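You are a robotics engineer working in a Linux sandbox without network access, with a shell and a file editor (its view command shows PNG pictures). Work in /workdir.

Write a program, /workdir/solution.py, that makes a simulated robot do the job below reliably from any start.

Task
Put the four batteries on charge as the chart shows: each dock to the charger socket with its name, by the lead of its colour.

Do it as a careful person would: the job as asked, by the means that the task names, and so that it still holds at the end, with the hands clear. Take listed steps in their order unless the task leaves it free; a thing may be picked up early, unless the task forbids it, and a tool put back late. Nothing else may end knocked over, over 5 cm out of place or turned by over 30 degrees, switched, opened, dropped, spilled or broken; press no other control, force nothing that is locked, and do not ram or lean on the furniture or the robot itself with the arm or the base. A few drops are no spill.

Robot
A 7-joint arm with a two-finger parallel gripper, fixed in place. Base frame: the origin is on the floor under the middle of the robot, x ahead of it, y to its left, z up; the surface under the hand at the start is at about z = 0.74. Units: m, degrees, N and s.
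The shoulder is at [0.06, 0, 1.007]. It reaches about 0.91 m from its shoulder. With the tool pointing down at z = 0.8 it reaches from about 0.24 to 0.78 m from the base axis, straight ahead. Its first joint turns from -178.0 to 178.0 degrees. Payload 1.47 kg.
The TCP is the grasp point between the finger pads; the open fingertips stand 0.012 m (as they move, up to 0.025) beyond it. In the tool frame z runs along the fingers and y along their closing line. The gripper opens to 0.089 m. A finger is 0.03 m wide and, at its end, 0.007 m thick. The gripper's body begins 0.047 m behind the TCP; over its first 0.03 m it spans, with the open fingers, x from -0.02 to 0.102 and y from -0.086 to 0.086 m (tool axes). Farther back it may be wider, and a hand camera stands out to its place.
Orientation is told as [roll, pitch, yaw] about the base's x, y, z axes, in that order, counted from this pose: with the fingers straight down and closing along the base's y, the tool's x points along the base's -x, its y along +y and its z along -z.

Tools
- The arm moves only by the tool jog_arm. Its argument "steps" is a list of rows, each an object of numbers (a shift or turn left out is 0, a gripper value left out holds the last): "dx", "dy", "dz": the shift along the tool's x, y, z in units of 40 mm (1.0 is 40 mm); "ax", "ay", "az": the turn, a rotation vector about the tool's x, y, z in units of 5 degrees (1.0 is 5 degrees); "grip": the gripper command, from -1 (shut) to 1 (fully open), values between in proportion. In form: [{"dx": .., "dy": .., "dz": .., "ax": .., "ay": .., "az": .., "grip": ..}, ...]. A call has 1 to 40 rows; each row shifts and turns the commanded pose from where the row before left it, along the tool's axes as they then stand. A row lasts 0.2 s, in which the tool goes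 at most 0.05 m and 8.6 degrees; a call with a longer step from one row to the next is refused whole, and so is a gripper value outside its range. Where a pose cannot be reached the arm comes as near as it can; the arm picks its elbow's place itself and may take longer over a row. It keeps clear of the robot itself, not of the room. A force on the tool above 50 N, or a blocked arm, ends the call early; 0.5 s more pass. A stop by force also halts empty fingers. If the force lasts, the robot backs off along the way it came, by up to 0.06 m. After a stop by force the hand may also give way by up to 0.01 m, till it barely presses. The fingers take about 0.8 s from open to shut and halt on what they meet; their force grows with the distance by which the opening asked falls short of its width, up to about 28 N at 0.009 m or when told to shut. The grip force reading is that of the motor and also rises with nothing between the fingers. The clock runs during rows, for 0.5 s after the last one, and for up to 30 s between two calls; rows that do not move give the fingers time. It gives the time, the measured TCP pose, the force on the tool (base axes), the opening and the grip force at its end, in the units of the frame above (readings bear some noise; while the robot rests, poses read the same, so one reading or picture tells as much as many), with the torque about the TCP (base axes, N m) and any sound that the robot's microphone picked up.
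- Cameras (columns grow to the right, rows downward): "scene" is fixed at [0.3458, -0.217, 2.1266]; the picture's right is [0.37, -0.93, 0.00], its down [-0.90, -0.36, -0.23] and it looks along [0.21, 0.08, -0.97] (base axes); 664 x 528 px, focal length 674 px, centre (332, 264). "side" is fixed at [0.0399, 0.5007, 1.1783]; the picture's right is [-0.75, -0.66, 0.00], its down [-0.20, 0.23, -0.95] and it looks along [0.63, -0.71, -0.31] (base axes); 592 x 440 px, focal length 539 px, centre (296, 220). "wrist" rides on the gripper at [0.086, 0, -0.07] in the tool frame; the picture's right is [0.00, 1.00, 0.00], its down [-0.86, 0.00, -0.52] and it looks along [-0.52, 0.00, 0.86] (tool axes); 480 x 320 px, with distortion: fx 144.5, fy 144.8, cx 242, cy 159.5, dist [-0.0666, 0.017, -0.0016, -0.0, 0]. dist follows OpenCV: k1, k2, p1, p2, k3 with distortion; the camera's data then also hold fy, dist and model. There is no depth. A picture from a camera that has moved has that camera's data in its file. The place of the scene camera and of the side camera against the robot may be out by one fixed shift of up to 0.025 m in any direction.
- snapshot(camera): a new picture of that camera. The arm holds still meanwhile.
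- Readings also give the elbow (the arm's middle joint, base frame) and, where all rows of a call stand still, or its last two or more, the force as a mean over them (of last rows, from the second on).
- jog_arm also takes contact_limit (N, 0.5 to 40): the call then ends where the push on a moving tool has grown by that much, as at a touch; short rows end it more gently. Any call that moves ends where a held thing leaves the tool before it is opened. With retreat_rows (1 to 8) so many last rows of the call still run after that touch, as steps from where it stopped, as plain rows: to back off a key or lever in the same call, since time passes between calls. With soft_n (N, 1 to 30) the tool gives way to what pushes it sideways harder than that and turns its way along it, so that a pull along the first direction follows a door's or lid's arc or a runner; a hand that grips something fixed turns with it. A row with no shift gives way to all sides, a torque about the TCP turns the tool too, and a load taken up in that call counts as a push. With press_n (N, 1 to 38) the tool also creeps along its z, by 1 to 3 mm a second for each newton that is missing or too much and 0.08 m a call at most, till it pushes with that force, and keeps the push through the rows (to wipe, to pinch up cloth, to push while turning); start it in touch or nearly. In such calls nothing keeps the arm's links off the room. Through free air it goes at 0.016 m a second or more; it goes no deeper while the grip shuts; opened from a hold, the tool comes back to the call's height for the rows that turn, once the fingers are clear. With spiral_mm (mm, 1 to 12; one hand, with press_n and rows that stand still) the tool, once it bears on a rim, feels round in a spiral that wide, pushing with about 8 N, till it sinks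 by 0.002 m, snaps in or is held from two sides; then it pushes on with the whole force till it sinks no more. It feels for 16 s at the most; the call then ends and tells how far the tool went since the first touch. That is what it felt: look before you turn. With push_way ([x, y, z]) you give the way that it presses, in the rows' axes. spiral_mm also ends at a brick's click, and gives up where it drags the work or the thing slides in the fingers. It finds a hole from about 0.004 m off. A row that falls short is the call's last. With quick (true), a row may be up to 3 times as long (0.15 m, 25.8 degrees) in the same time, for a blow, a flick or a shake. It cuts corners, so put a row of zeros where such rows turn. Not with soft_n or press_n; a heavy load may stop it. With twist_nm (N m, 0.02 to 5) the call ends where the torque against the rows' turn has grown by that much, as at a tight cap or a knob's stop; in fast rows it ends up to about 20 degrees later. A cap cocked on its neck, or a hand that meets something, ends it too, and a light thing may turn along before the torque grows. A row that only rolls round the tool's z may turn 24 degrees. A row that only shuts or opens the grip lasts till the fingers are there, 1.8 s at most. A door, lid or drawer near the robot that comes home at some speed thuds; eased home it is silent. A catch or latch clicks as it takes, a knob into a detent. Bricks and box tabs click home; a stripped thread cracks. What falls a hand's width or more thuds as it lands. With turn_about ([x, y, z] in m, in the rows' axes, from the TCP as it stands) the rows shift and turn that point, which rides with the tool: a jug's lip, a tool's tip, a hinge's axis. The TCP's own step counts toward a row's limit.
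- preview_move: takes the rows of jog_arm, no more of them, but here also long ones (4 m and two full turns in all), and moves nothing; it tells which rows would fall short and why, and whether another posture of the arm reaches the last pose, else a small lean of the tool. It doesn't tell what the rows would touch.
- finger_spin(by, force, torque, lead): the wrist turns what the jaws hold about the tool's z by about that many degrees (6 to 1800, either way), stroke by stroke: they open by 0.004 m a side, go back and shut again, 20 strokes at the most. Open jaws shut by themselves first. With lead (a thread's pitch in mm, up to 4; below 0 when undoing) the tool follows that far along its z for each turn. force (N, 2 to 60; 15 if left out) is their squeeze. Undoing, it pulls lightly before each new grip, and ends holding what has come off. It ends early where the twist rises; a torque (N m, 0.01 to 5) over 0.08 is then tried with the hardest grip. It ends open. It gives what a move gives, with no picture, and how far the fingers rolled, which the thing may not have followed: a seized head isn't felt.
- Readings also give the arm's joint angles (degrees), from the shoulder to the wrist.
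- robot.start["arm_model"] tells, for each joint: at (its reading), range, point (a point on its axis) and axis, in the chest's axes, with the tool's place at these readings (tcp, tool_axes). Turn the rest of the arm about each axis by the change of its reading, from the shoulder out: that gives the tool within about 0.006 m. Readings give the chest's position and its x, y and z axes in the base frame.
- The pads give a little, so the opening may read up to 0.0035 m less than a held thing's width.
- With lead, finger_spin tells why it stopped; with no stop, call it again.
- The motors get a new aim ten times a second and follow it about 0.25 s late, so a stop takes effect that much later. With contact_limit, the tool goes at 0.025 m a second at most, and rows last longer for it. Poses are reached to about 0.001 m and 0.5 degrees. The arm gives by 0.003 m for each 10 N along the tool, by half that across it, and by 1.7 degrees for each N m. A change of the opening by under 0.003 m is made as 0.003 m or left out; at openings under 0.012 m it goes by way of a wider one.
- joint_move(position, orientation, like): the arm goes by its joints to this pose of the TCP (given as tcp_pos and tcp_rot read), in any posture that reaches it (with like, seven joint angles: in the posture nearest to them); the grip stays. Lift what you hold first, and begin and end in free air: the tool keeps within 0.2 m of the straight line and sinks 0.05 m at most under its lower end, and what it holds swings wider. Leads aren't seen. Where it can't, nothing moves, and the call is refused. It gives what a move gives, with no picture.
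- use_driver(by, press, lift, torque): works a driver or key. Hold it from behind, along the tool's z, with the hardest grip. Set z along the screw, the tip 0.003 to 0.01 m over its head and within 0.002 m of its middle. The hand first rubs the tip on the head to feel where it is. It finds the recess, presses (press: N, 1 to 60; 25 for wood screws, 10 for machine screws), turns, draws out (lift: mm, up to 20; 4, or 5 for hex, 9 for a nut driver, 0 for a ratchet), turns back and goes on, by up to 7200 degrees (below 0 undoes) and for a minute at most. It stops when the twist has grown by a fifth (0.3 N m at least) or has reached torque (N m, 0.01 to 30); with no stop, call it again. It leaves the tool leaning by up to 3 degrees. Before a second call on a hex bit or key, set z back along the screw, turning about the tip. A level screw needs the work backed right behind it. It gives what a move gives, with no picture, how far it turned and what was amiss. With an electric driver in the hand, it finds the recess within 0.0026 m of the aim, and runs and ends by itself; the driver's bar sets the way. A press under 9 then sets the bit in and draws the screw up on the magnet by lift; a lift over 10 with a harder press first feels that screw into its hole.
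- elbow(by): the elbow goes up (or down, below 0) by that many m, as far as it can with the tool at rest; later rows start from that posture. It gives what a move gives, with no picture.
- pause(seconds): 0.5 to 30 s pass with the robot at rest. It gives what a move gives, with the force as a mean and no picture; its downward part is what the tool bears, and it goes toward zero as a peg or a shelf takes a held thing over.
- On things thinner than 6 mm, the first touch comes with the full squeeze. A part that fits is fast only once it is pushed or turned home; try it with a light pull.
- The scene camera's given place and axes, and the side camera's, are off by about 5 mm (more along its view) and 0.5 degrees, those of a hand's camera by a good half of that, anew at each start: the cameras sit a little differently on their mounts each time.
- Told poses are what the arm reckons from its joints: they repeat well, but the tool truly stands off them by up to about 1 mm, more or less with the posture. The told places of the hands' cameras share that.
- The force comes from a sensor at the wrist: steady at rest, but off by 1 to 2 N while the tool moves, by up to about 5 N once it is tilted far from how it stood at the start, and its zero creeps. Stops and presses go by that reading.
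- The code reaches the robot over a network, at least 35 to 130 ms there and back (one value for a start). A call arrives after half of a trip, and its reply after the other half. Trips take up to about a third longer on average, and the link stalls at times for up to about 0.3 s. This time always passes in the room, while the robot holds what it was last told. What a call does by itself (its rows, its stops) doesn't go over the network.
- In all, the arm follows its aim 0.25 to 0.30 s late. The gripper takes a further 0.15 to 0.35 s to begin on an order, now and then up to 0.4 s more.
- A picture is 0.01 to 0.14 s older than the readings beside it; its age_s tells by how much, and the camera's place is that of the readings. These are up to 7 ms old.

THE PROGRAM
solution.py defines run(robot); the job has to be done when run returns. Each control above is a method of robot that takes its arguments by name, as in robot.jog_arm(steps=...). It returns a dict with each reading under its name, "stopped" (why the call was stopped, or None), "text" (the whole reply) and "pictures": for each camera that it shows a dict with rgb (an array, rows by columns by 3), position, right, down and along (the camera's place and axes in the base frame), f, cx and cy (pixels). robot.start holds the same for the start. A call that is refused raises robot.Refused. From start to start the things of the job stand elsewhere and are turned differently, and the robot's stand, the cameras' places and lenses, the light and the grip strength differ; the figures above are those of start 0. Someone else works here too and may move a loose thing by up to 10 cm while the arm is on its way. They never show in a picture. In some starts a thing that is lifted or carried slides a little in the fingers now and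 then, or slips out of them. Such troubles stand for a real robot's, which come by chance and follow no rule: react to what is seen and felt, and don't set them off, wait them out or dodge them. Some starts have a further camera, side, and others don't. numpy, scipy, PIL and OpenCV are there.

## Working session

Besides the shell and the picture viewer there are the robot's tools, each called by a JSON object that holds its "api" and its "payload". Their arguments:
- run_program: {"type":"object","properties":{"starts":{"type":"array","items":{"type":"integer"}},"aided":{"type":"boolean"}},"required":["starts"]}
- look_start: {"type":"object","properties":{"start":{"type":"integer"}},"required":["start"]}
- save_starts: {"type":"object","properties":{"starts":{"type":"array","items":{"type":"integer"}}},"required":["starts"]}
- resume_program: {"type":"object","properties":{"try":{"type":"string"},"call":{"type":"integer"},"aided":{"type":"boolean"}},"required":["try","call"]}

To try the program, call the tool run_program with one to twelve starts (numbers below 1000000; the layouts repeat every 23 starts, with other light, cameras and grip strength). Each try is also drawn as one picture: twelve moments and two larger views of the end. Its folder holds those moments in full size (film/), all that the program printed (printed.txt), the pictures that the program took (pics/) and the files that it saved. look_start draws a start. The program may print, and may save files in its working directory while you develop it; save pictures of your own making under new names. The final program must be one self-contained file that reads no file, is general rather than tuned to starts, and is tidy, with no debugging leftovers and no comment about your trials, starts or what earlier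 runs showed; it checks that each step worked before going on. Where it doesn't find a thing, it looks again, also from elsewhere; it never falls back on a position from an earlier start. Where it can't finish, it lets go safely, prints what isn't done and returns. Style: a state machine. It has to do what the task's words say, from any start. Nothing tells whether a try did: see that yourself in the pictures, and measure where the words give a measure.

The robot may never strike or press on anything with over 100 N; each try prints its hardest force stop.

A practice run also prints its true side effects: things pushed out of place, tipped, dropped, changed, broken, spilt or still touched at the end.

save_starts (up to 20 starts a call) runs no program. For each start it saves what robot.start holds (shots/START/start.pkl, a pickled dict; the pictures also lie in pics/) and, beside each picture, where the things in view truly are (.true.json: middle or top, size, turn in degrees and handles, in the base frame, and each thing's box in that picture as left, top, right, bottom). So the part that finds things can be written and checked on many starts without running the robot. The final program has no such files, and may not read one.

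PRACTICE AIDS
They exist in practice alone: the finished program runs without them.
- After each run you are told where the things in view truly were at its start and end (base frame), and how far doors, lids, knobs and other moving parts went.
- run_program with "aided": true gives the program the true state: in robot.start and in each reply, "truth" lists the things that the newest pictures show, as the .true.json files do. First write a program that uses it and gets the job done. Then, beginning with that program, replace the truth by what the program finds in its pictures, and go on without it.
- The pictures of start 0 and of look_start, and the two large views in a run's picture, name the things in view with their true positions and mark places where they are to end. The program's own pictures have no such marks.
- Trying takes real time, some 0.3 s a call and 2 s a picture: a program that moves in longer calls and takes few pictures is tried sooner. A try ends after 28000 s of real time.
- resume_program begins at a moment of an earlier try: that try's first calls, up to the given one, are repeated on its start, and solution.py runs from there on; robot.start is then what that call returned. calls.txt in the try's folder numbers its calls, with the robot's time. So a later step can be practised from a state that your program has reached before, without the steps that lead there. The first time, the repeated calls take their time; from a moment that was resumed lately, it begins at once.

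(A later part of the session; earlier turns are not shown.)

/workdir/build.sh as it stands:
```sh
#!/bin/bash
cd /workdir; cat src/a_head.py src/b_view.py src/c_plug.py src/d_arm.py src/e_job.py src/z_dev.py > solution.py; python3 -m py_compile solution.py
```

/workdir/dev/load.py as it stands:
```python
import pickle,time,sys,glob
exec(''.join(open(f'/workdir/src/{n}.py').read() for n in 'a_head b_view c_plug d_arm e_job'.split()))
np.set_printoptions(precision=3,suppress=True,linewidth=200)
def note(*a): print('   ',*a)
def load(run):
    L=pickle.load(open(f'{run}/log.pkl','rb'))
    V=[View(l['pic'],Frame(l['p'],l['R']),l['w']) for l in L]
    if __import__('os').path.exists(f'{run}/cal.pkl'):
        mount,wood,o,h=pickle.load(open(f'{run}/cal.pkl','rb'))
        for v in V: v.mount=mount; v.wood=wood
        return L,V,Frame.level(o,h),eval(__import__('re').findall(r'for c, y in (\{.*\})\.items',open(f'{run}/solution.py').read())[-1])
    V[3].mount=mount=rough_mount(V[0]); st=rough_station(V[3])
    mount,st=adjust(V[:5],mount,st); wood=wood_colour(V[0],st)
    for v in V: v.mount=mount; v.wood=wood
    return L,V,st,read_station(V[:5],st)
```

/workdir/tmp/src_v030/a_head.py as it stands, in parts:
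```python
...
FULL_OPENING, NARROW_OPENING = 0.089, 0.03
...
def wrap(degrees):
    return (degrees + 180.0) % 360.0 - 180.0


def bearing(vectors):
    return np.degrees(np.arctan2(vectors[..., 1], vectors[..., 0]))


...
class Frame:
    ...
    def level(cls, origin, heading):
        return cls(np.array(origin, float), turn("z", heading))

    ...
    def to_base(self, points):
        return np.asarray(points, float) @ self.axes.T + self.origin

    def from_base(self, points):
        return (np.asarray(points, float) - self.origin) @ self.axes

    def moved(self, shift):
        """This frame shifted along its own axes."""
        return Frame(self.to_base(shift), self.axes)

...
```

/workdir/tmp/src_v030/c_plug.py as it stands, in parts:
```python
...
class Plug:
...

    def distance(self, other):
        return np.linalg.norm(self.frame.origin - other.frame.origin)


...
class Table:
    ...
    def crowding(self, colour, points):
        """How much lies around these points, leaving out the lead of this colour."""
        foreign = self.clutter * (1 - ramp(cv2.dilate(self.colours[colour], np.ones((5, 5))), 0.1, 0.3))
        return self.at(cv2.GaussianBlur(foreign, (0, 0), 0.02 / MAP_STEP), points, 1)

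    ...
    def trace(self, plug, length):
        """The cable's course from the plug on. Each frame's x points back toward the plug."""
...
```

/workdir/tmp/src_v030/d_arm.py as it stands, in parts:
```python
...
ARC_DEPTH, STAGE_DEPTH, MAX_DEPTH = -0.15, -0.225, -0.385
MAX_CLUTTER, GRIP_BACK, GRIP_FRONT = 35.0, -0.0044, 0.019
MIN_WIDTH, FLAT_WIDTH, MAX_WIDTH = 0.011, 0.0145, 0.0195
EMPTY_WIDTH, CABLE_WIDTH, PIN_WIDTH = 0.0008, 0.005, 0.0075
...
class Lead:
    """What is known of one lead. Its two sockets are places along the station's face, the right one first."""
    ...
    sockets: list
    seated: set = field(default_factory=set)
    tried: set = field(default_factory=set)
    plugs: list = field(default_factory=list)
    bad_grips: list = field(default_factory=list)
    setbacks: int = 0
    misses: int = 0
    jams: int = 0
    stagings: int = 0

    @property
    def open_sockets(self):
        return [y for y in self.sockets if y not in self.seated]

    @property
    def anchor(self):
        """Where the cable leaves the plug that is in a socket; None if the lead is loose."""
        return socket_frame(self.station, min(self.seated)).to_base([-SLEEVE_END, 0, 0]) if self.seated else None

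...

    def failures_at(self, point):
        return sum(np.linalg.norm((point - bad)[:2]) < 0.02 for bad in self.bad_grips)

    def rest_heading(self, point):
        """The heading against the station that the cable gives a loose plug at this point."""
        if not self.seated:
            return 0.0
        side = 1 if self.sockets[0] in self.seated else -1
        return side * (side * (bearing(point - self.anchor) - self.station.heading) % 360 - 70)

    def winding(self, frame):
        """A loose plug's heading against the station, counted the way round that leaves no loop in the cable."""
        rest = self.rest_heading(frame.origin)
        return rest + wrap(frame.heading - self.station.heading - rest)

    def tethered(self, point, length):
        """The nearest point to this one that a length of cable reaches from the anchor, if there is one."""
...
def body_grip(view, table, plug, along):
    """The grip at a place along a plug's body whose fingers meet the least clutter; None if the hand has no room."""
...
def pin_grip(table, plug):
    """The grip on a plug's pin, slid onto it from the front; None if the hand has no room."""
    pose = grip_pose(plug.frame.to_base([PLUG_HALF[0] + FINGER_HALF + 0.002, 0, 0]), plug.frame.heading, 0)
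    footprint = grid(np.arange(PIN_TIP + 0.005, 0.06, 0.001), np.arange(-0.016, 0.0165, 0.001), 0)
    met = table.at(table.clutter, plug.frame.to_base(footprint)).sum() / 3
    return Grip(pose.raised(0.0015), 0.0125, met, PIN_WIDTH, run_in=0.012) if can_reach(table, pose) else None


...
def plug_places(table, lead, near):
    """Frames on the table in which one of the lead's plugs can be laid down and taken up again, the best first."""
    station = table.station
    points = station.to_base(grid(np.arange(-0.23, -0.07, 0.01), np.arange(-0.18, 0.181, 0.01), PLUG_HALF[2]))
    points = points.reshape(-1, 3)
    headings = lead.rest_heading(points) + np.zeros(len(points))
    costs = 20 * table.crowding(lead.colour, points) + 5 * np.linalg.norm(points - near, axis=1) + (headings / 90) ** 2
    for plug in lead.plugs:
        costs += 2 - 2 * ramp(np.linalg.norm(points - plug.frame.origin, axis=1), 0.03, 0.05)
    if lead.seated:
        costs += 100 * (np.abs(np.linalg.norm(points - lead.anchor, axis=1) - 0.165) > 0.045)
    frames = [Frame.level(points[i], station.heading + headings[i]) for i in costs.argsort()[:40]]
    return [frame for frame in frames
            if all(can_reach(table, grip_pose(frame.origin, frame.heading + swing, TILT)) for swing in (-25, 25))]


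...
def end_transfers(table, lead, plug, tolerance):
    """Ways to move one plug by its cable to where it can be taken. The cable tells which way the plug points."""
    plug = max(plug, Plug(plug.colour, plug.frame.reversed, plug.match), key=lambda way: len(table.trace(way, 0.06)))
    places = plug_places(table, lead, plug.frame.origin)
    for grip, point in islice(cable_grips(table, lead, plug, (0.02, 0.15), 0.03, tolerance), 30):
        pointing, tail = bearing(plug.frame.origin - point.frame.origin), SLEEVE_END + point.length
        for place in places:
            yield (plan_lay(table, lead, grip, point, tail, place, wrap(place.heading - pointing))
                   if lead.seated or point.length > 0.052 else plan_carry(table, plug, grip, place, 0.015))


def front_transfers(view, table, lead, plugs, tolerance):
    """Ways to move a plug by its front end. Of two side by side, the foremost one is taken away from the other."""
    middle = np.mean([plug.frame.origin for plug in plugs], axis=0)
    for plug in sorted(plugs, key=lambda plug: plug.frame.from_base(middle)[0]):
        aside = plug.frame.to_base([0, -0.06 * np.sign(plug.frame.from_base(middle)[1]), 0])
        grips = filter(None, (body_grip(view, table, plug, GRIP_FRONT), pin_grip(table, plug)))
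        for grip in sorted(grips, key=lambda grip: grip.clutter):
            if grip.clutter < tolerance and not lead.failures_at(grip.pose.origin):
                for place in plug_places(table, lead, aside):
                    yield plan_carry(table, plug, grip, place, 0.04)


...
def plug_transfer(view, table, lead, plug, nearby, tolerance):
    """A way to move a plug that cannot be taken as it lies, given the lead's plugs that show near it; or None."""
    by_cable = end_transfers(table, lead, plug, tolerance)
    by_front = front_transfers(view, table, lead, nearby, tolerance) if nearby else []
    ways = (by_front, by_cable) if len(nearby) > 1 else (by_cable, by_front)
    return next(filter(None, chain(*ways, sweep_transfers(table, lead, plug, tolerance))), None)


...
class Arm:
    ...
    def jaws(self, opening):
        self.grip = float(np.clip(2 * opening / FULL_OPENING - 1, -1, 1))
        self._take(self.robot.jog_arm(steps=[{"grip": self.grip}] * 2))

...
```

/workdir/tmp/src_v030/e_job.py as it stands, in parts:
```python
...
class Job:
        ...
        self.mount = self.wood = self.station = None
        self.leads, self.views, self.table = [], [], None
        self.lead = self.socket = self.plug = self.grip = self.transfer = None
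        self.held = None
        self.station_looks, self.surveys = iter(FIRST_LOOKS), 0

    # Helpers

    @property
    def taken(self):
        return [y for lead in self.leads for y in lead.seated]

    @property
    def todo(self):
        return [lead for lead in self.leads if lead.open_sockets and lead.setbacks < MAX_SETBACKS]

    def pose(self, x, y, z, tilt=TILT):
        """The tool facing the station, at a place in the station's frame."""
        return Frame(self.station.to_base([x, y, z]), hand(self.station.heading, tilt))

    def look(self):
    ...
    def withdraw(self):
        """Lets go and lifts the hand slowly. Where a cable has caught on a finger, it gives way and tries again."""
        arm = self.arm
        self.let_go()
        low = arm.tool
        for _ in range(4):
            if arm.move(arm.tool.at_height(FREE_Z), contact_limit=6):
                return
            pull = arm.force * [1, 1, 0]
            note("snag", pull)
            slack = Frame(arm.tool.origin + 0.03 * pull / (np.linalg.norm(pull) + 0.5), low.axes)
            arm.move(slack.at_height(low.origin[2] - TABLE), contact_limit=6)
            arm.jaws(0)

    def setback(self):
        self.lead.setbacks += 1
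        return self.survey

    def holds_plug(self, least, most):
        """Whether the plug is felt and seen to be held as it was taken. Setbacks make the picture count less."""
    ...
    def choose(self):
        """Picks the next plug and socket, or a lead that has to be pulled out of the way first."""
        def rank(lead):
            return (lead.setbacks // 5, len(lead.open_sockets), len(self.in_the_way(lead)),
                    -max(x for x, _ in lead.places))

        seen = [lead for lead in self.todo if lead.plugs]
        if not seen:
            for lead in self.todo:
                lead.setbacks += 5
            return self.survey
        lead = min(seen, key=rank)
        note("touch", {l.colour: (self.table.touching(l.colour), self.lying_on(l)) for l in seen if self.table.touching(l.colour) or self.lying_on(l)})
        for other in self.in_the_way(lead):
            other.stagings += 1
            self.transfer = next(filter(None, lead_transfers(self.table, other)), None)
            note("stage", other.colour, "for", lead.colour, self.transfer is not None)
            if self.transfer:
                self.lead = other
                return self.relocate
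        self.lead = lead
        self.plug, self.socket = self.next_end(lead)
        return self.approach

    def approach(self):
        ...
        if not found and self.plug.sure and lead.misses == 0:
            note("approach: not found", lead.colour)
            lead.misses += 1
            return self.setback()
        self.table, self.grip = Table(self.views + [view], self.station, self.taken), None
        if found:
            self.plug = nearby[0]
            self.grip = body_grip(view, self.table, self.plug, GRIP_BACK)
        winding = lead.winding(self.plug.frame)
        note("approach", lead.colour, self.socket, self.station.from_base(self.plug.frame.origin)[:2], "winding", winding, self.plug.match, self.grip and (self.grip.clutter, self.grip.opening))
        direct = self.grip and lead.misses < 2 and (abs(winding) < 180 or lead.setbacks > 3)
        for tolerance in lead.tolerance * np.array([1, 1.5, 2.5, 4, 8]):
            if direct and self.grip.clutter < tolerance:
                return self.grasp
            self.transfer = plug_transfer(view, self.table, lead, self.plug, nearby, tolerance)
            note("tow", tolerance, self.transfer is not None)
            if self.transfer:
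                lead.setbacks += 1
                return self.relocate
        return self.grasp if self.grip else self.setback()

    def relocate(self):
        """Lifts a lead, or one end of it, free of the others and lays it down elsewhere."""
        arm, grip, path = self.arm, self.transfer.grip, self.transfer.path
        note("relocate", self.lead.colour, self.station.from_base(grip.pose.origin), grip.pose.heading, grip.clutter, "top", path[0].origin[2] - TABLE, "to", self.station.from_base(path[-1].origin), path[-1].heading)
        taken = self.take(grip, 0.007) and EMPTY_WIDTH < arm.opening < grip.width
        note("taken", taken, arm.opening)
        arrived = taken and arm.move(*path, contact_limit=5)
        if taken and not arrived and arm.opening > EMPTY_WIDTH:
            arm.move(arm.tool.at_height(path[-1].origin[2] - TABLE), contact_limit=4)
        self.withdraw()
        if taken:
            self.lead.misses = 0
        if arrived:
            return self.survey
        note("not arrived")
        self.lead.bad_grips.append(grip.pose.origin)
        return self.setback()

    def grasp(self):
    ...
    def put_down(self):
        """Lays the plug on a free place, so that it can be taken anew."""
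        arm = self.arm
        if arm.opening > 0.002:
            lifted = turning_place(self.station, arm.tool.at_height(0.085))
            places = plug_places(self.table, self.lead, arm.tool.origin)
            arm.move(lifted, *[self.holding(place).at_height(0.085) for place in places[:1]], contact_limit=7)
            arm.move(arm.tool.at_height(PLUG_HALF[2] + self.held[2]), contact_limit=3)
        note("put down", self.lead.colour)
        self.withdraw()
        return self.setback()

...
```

View /workdir/tmp/sheet.png

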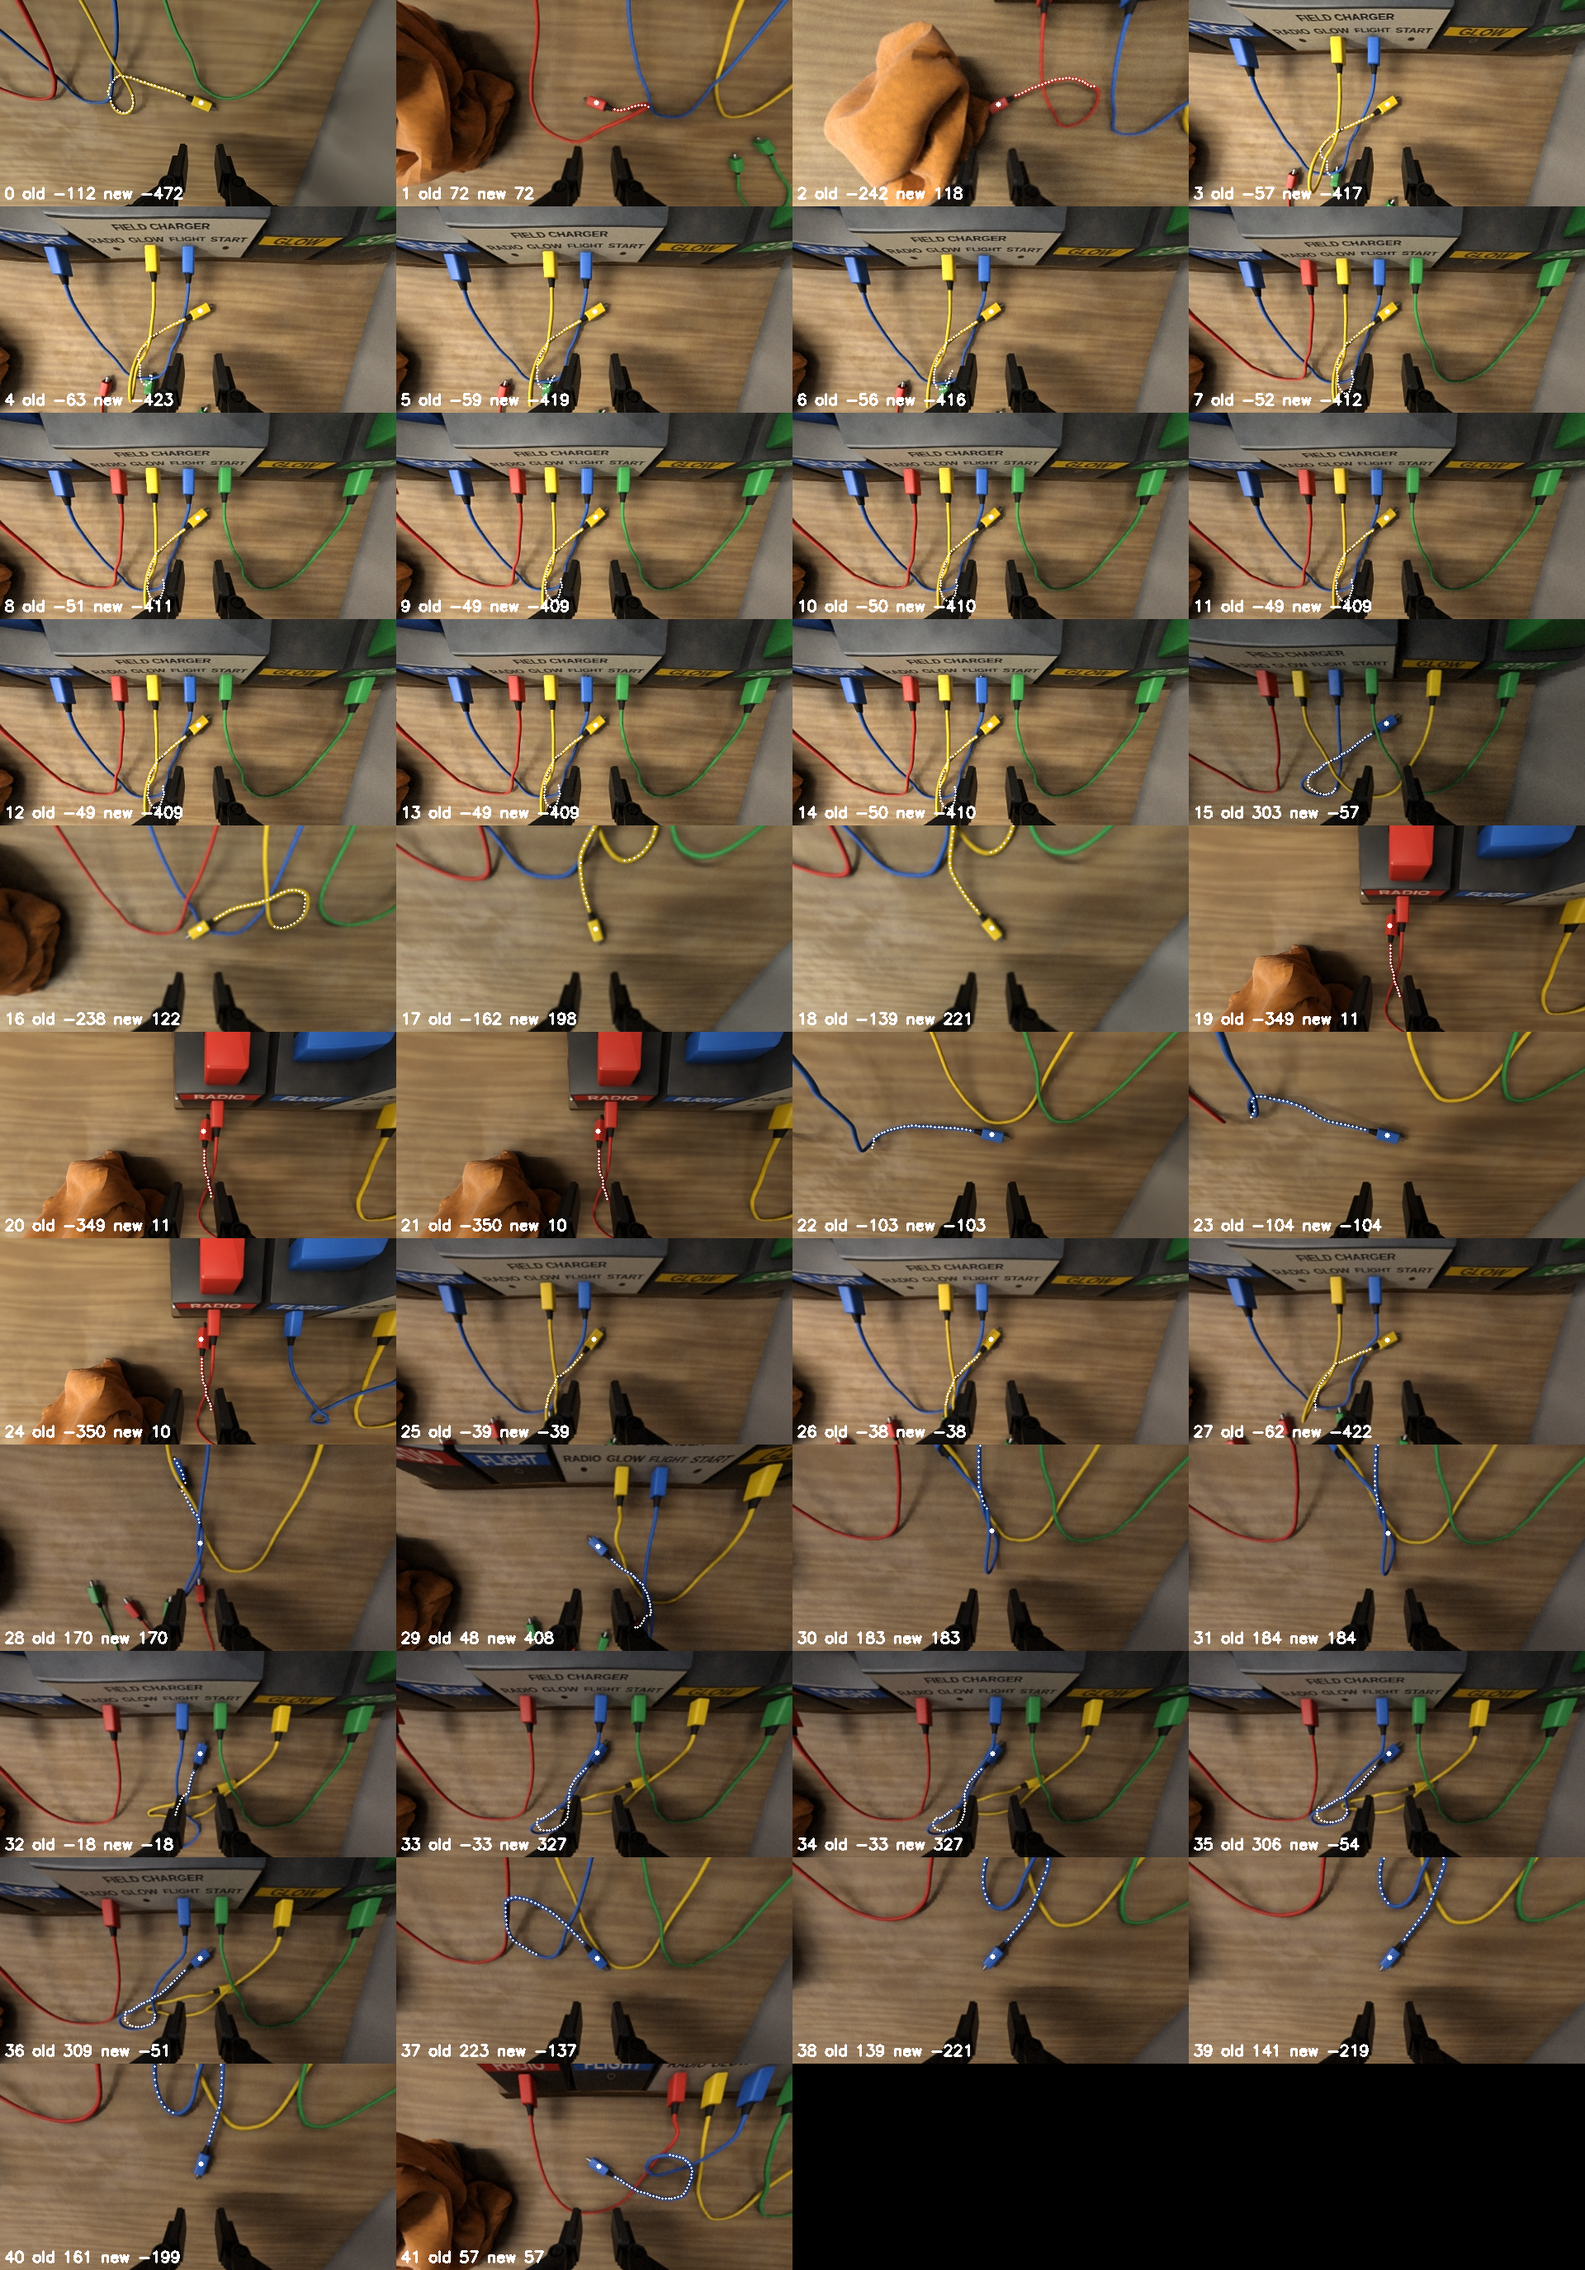

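```bash
cd /workdir; cat >> dev/wind2.py <<'EOF'
print('---')
for r in R:
    st=Frame.level(*r['st']); lead=Lead(r['c'],st,r['lead'][0],seated=r['lead'][1]); side=1 if lead.sockets[0] in lead.seated else -1
    tr=r['tr'][:40]; hs=[r['plug'][1]]+[h for _,h,_ in tr]; curl=wrap(np.diff(hs)).sum(); end=tr[-1][0] if tr else r['plug'][0]
    rem=1-len(tr)*0.005/0.22
    est=side*(side*(bearing(end-lead.anchor)-st.heading)%360-70*rem)-curl
    h=r['plug'][1]-st.heading; w=est+wrap(h-est)
    if abs(r['w'])>125: print(r['run'][5:],r['n'],r['c'],'old',round(side*r['w']),'new',round(side*w),'resid',round(wrap(h-est)),'len',len(tr),st.from_base(r['plug'][0])[:2])
EOF
python3 dev/wind2.py | sed -n '/---/,$p'
```

```text
---
020_start16 278 green old 143 new 143 resid 4 len 40 [-0.229 -0.019]
020_start20 254 red old 151 new 151 resid 24 len 40 [-0.158  0.119]
020_start20 274 red old 143 new 143 resid -78 len 15 [-0.188  0.113]
021_start28 290 red old 242 new -118 resid 170 len 25 [-0.129  0.261]
024_start102 94 blue old 185 new 185 resid -81 len 6 [-0.063 -0.025]
024_start102 102 blue old 126 new 126 resid -84 len 0 [-0.035 -0.025]
024_start102 349 blue old 303 new -57 resid -8 len 40 [-0.057 -0.077]
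024_start104 388 yellow old 238 new -122 resid 35 len 40 [-0.162  0.08 ]
024_start104 404 yellow old 162 new -198 resid 52 len 40 [-0.227 -0.007]
024_start104 420 yellow old 139 new -221 resid 65 len 40 [-0.227 -0.043]
024_start107 240 red old 349 new -11 resid 147 len 17 [-0.028  0.23 ]
024_start107 248 red old 349 new -11 resid 146 len 15 [-0.028  0.23 ]
024_start107 256 red old 350 new -10 resid 145 len 16 [-0.028  0.23 ]
024_start107 360 red old 350 new -10 resid 145 len 17 [-0.028  0.23 ]
028_start111 181 blue old 170 new 170 resid 169 len 18 [-0.133 -0.012]
028_start111 372 blue old 183 new 183 resid -149 len 23 [-0.156 -0.024]
028_start111 397 blue old 184 new 184 resid -146 len 23 [-0.155 -0.024]
028_start111 497 blue old 306 new -54 resid 29 len 40 [-0.057 -0.028]
028_start111 513 blue old 309 new -51 resid 30 len 40 [-0.06  -0.038]
030_start111 234 blue old 223 new -137 resid -72 len 40 [-0.159 -0.022]
030_start111 253 blue old 138 new 138 resid -11 len 20 [-0.206  0.032]
030_start111 271 blue old 139 new -221 resid -99 len 40 [-0.208  0.031]
030_start111 289 blue old 138 new 138 resid 27 len 18 [-0.208  0.03 ]
030_start111 307 blue old 139 new 139 resid 33 len 18 [-0.209  0.03 ]
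030_start111 325 blue old 140 new 140 resid 27 len 18 [-0.208  0.026]
030_start111 343 blue old 141 new 141 resid 11 len 19 [-0.209  0.024]
030_start111 361 blue old 141 new -219 resid -94 len 40 [-0.213  0.029]
030_start111 379 blue old 161 new -199 resid -76 len 40 [-0.213 -0.006]
```

```bash
cd /workdir; python3 - <<'EOF'
import re
def sub(path, pairs):
    s=open(path).read()
    for a,b in pairs:
        assert a in s,(path,a)
        s=s.replace(a,b)
    open(path,'w').write(s)
sub('src/c_plug.py',[("""    def distance(self, other):""","""    @property
    def reversed(self):
        return Plug(self.colour, self.frame.reversed, self.match)

    def distance(self, other):""")])
sub('src/d_arm.py',[
("bad_grips","used_grips"),("failures_at","grips_at"),
("""        return sum(np.linalg.norm((point - bad)[:2]) < 0.02 for bad in self.used_grips)""",
 '''        """How often the lead has been taken near this point to move it, which is a reason to try elsewhere."""
        return sum(np.linalg.norm((point - used)[:2]) < 0.02 for used in self.used_grips)'''),
("    stagings: int = 0\n","    stagings: int = 0\n    tows: int = 0\n"),
('''    def winding(self, frame):
        """A loose plug's heading against the station, counted the way round that leaves no loop in the cable."""
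        rest = self.rest_heading(frame.origin)
        return rest + wrap(frame.heading - self.station.heading - rest)

''',''),
("MAX_CLUTTER, GRIP_BACK, GRIP_FRONT = 35.0, -0.0044, 0.019\n","MAX_CLUTTER, MAX_SWING = 35.0, 110.0\nGRIP_BACK, GRIP_FRONT = -0.0044, 0.019\n"),
('''    """Frames on the table in which one of the lead's plugs can be laid down and taken up again, the best first."""''',
 '''    """Frames on the table near this one in which a plug can be laid down and taken up again, the best first.

    The plug is never turned by way of pointing away from the station, since that puts a loop in its cable.
    """'''),
('''    headings = lead.rest_heading(points) + np.zeros(len(points))
    costs = 20 * table.crowding(lead.colour, points) + 5 * np.linalg.norm(points - near, axis=1) + (headings / 90) ** 2
''','''    rests, now = lead.rest_heading(points) + np.zeros(len(points)), wrap(near.heading - station.heading)
    headings = np.clip(rests, now - MAX_SWING, now + MAX_SWING)
    costs = (20 * table.crowding(lead.colour, points) + 5 * np.linalg.norm(points - near.origin, axis=1)
             + (rests / 90) ** 2)
'''),
('''    plug = max(plug, Plug(plug.colour, plug.frame.reversed, plug.match), key=lambda way: len(table.trace(way, 0.06)))
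    places = plug_places(table, lead, plug.frame.origin)''','''    plug = max(plug, plug.reversed, key=lambda way: len(table.trace(way, 0.06)))
    places = plug_places(table, lead, plug.frame)'''),
('''        aside = plug.frame.to_base([0, -0.06 * np.sign(plug.frame.from_base(middle)[1]), 0])
        grips = filter(None, (body_grip(view, table, plug, GRIP_FRONT), pin_grip(table, plug)))
        for grip in sorted(grips, key=lambda grip: grip.clutter):''','''        aside = plug.frame.moved([0, -0.06 * np.sign(plug.frame.from_base(middle)[1]), 0])
        grips = (body_grip(view, table, plug, GRIP_FRONT), body_grip(view, table, plug.reversed, GRIP_BACK),
                 pin_grip(table, plug))
        for grip in sorted(filter(None, grips), key=lambda grip: grip.clutter):'''),
("ways = (by_front, by_cable) if len(nearby) > 1 else","ways = (by_front, by_cable) if len(nearby) > 1 or lead.tows % 2 else"),
])
sub('src/e_job.py',[
('''        winding = lead.winding(self.plug.frame)
''',''),
('"winding", winding,','"heading", self.plug.frame.heading,'),
("direct = self.grip and lead.misses < 2 and (abs(winding) < 180 or lead.setbacks > 3)\n        for tolerance in lead.tolerance * np.array([1, 1.5, 2.5, 4, 8]):\n            if direct and self.grip.clutter < tolerance:",
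 "for tolerance in lead.tolerance * np.array([1, 1.5, 2.5, 4, 8]):\n            if self.grip and self.grip.clutter < tolerance and lead.misses < 2:"),
('''            if self.transfer:
                lead.setbacks += 1
''','''            if self.transfer:
                lead.tows += 1
                lead.setbacks += 1
'''),
('''        if taken:
            self.lead.misses = 0
        if arrived:
            return self.survey
        note("not arrived")
        self.lead.bad_grips.append(grip.pose.origin)
        return self.setback()
''','''        self.lead.used_grips.append(grip.pose.origin)
        if taken:
            self.lead.misses = 0
        note("arrived" if arrived else "not arrived")
        return self.survey if arrived else self.setback()
'''),
("plug_places(self.table, self.lead, arm.tool.origin)","plug_places(self.table, self.lead, arm.tool)"),
('''contact_limit=6):
                return
''','''contact_limit=6):
                break
'''),
('''            arm.jaws(0)

''','''            arm.jaws(0)
            if arm.opening > EMPTY_WIDTH:
                arm.jaws(NARROW_OPENING)
        if arm.grip == -1:
            arm.jaws(NARROW_OPENING)

'''),
])
EOF
./build.sh; export OMP_NUM_THREADS=1; python3 dev/replay.py runs/024_start104 386 402 2>&1 | cut -c1-200;  python3 dev/replay.py runs/020_start16 276 2>&1 | cut -c1-200; python3 dev/replay.py runs/020_start20 252 272 2>&1 | cut -c1-200
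```

```text
== 386
    survey 3 {'yellow': [(np.float64(-0.16192750295660147), np.float64(0.07894223322336572), 122.413151608163, 1.0444787000693503, np.float64(-180.0))]}
    touch {'yellow': ({'blue'}, set())}
    approach yellow -0.129 [-0.162  0.08 ] heading 121.60853375482435 1.0477662295182741 (np.float32(108.973145), 0.019)
    tow 35.0 True
   -> relocate 2.2 s
      yellow [-0.136  0.033  0.027] 110 clutter 32 opening 0.022 top 0.14 -> [-0.242 -0.061  0.029] 2
== 402
    survey 3 {'yellow': [(np.float64(-0.22762711478891656), np.float64(-0.0060892102255955), -164.74778383655757, 1.0174541417682357, np.float64(60.0))]}
    touch {'yellow': ({'green', 'blue'}, set())}
    approach yellow -0.129 [-0.227 -0.007] heading -161.66919210852578 1.0188273081613353 None
    tow 35.0 True
   -> relocate 2.3 s
      yellow [-0.109 -0.045  0.027] -108 clutter 23 opening 0.022 top 0.18 -> [-0.154  0.058  0.029] 9
== 276
    survey 3 {'green': [(np.float64(-0.2291618595833915), np.float64(-0.019345181931112166), 141.84600641925, 0.9753466493519304, np.float64(12.000000000000028))]}
    touch {}
    approach green -0.06 [-0.229 -0.019] heading 142.4463570263174 0.9690913668919192 None
    tow 35.0 True
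   -> relocate 2.2 s
      green [-0.199 -0.064  0.026] 76 clutter 6 opening 0.022 top 0.15 -> [-0.127 -0.105  0.028] -11
== 252
    survey 3 {'red': [(np.float64(-0.1581500430627422), np.float64(0.11942071675845156), -149.9023783415997, 1.0172433042761428, np.float64(42.0))], 'green': [(np.float64(-0.21769082907603032), np.flo
    touch {}
    approach red 0.06 [-0.158  0.119] heading -151.46851674688895 1.0719400861313997 None
    tow 35.0 True
   -> relocate 3.1 s
      red [-0.114  0.148  0.027] 35 clutter 6 opening 0.022 top 0.14 -> [-0.221  0.162  0.029] 102
== 272
    survey 3 {'red': [(np.float64(-0.18750768866396947), np.float64(0.11345196567843205), -143.45422593343915, 0.9909699061710044, np.float64(-42.0))], 'green': [(np.float64(-0.21737796986983518), np.
    touch {}
    approach red 0.06 [-0.188  0.113] heading -143.24113609162487 1.0360027830558678 None
    tow 35.0 True
   -> relocate 3.2 s
      red [-0.156  0.153  0.027] 73 clutter 0 opening 0.022 top 0.14 -> [-0.16   0.202  0.029] 122
```

```bash
cd /workdir; cp -r src tmp/src_v031; ./build.sh
```

```text
(no output)
```

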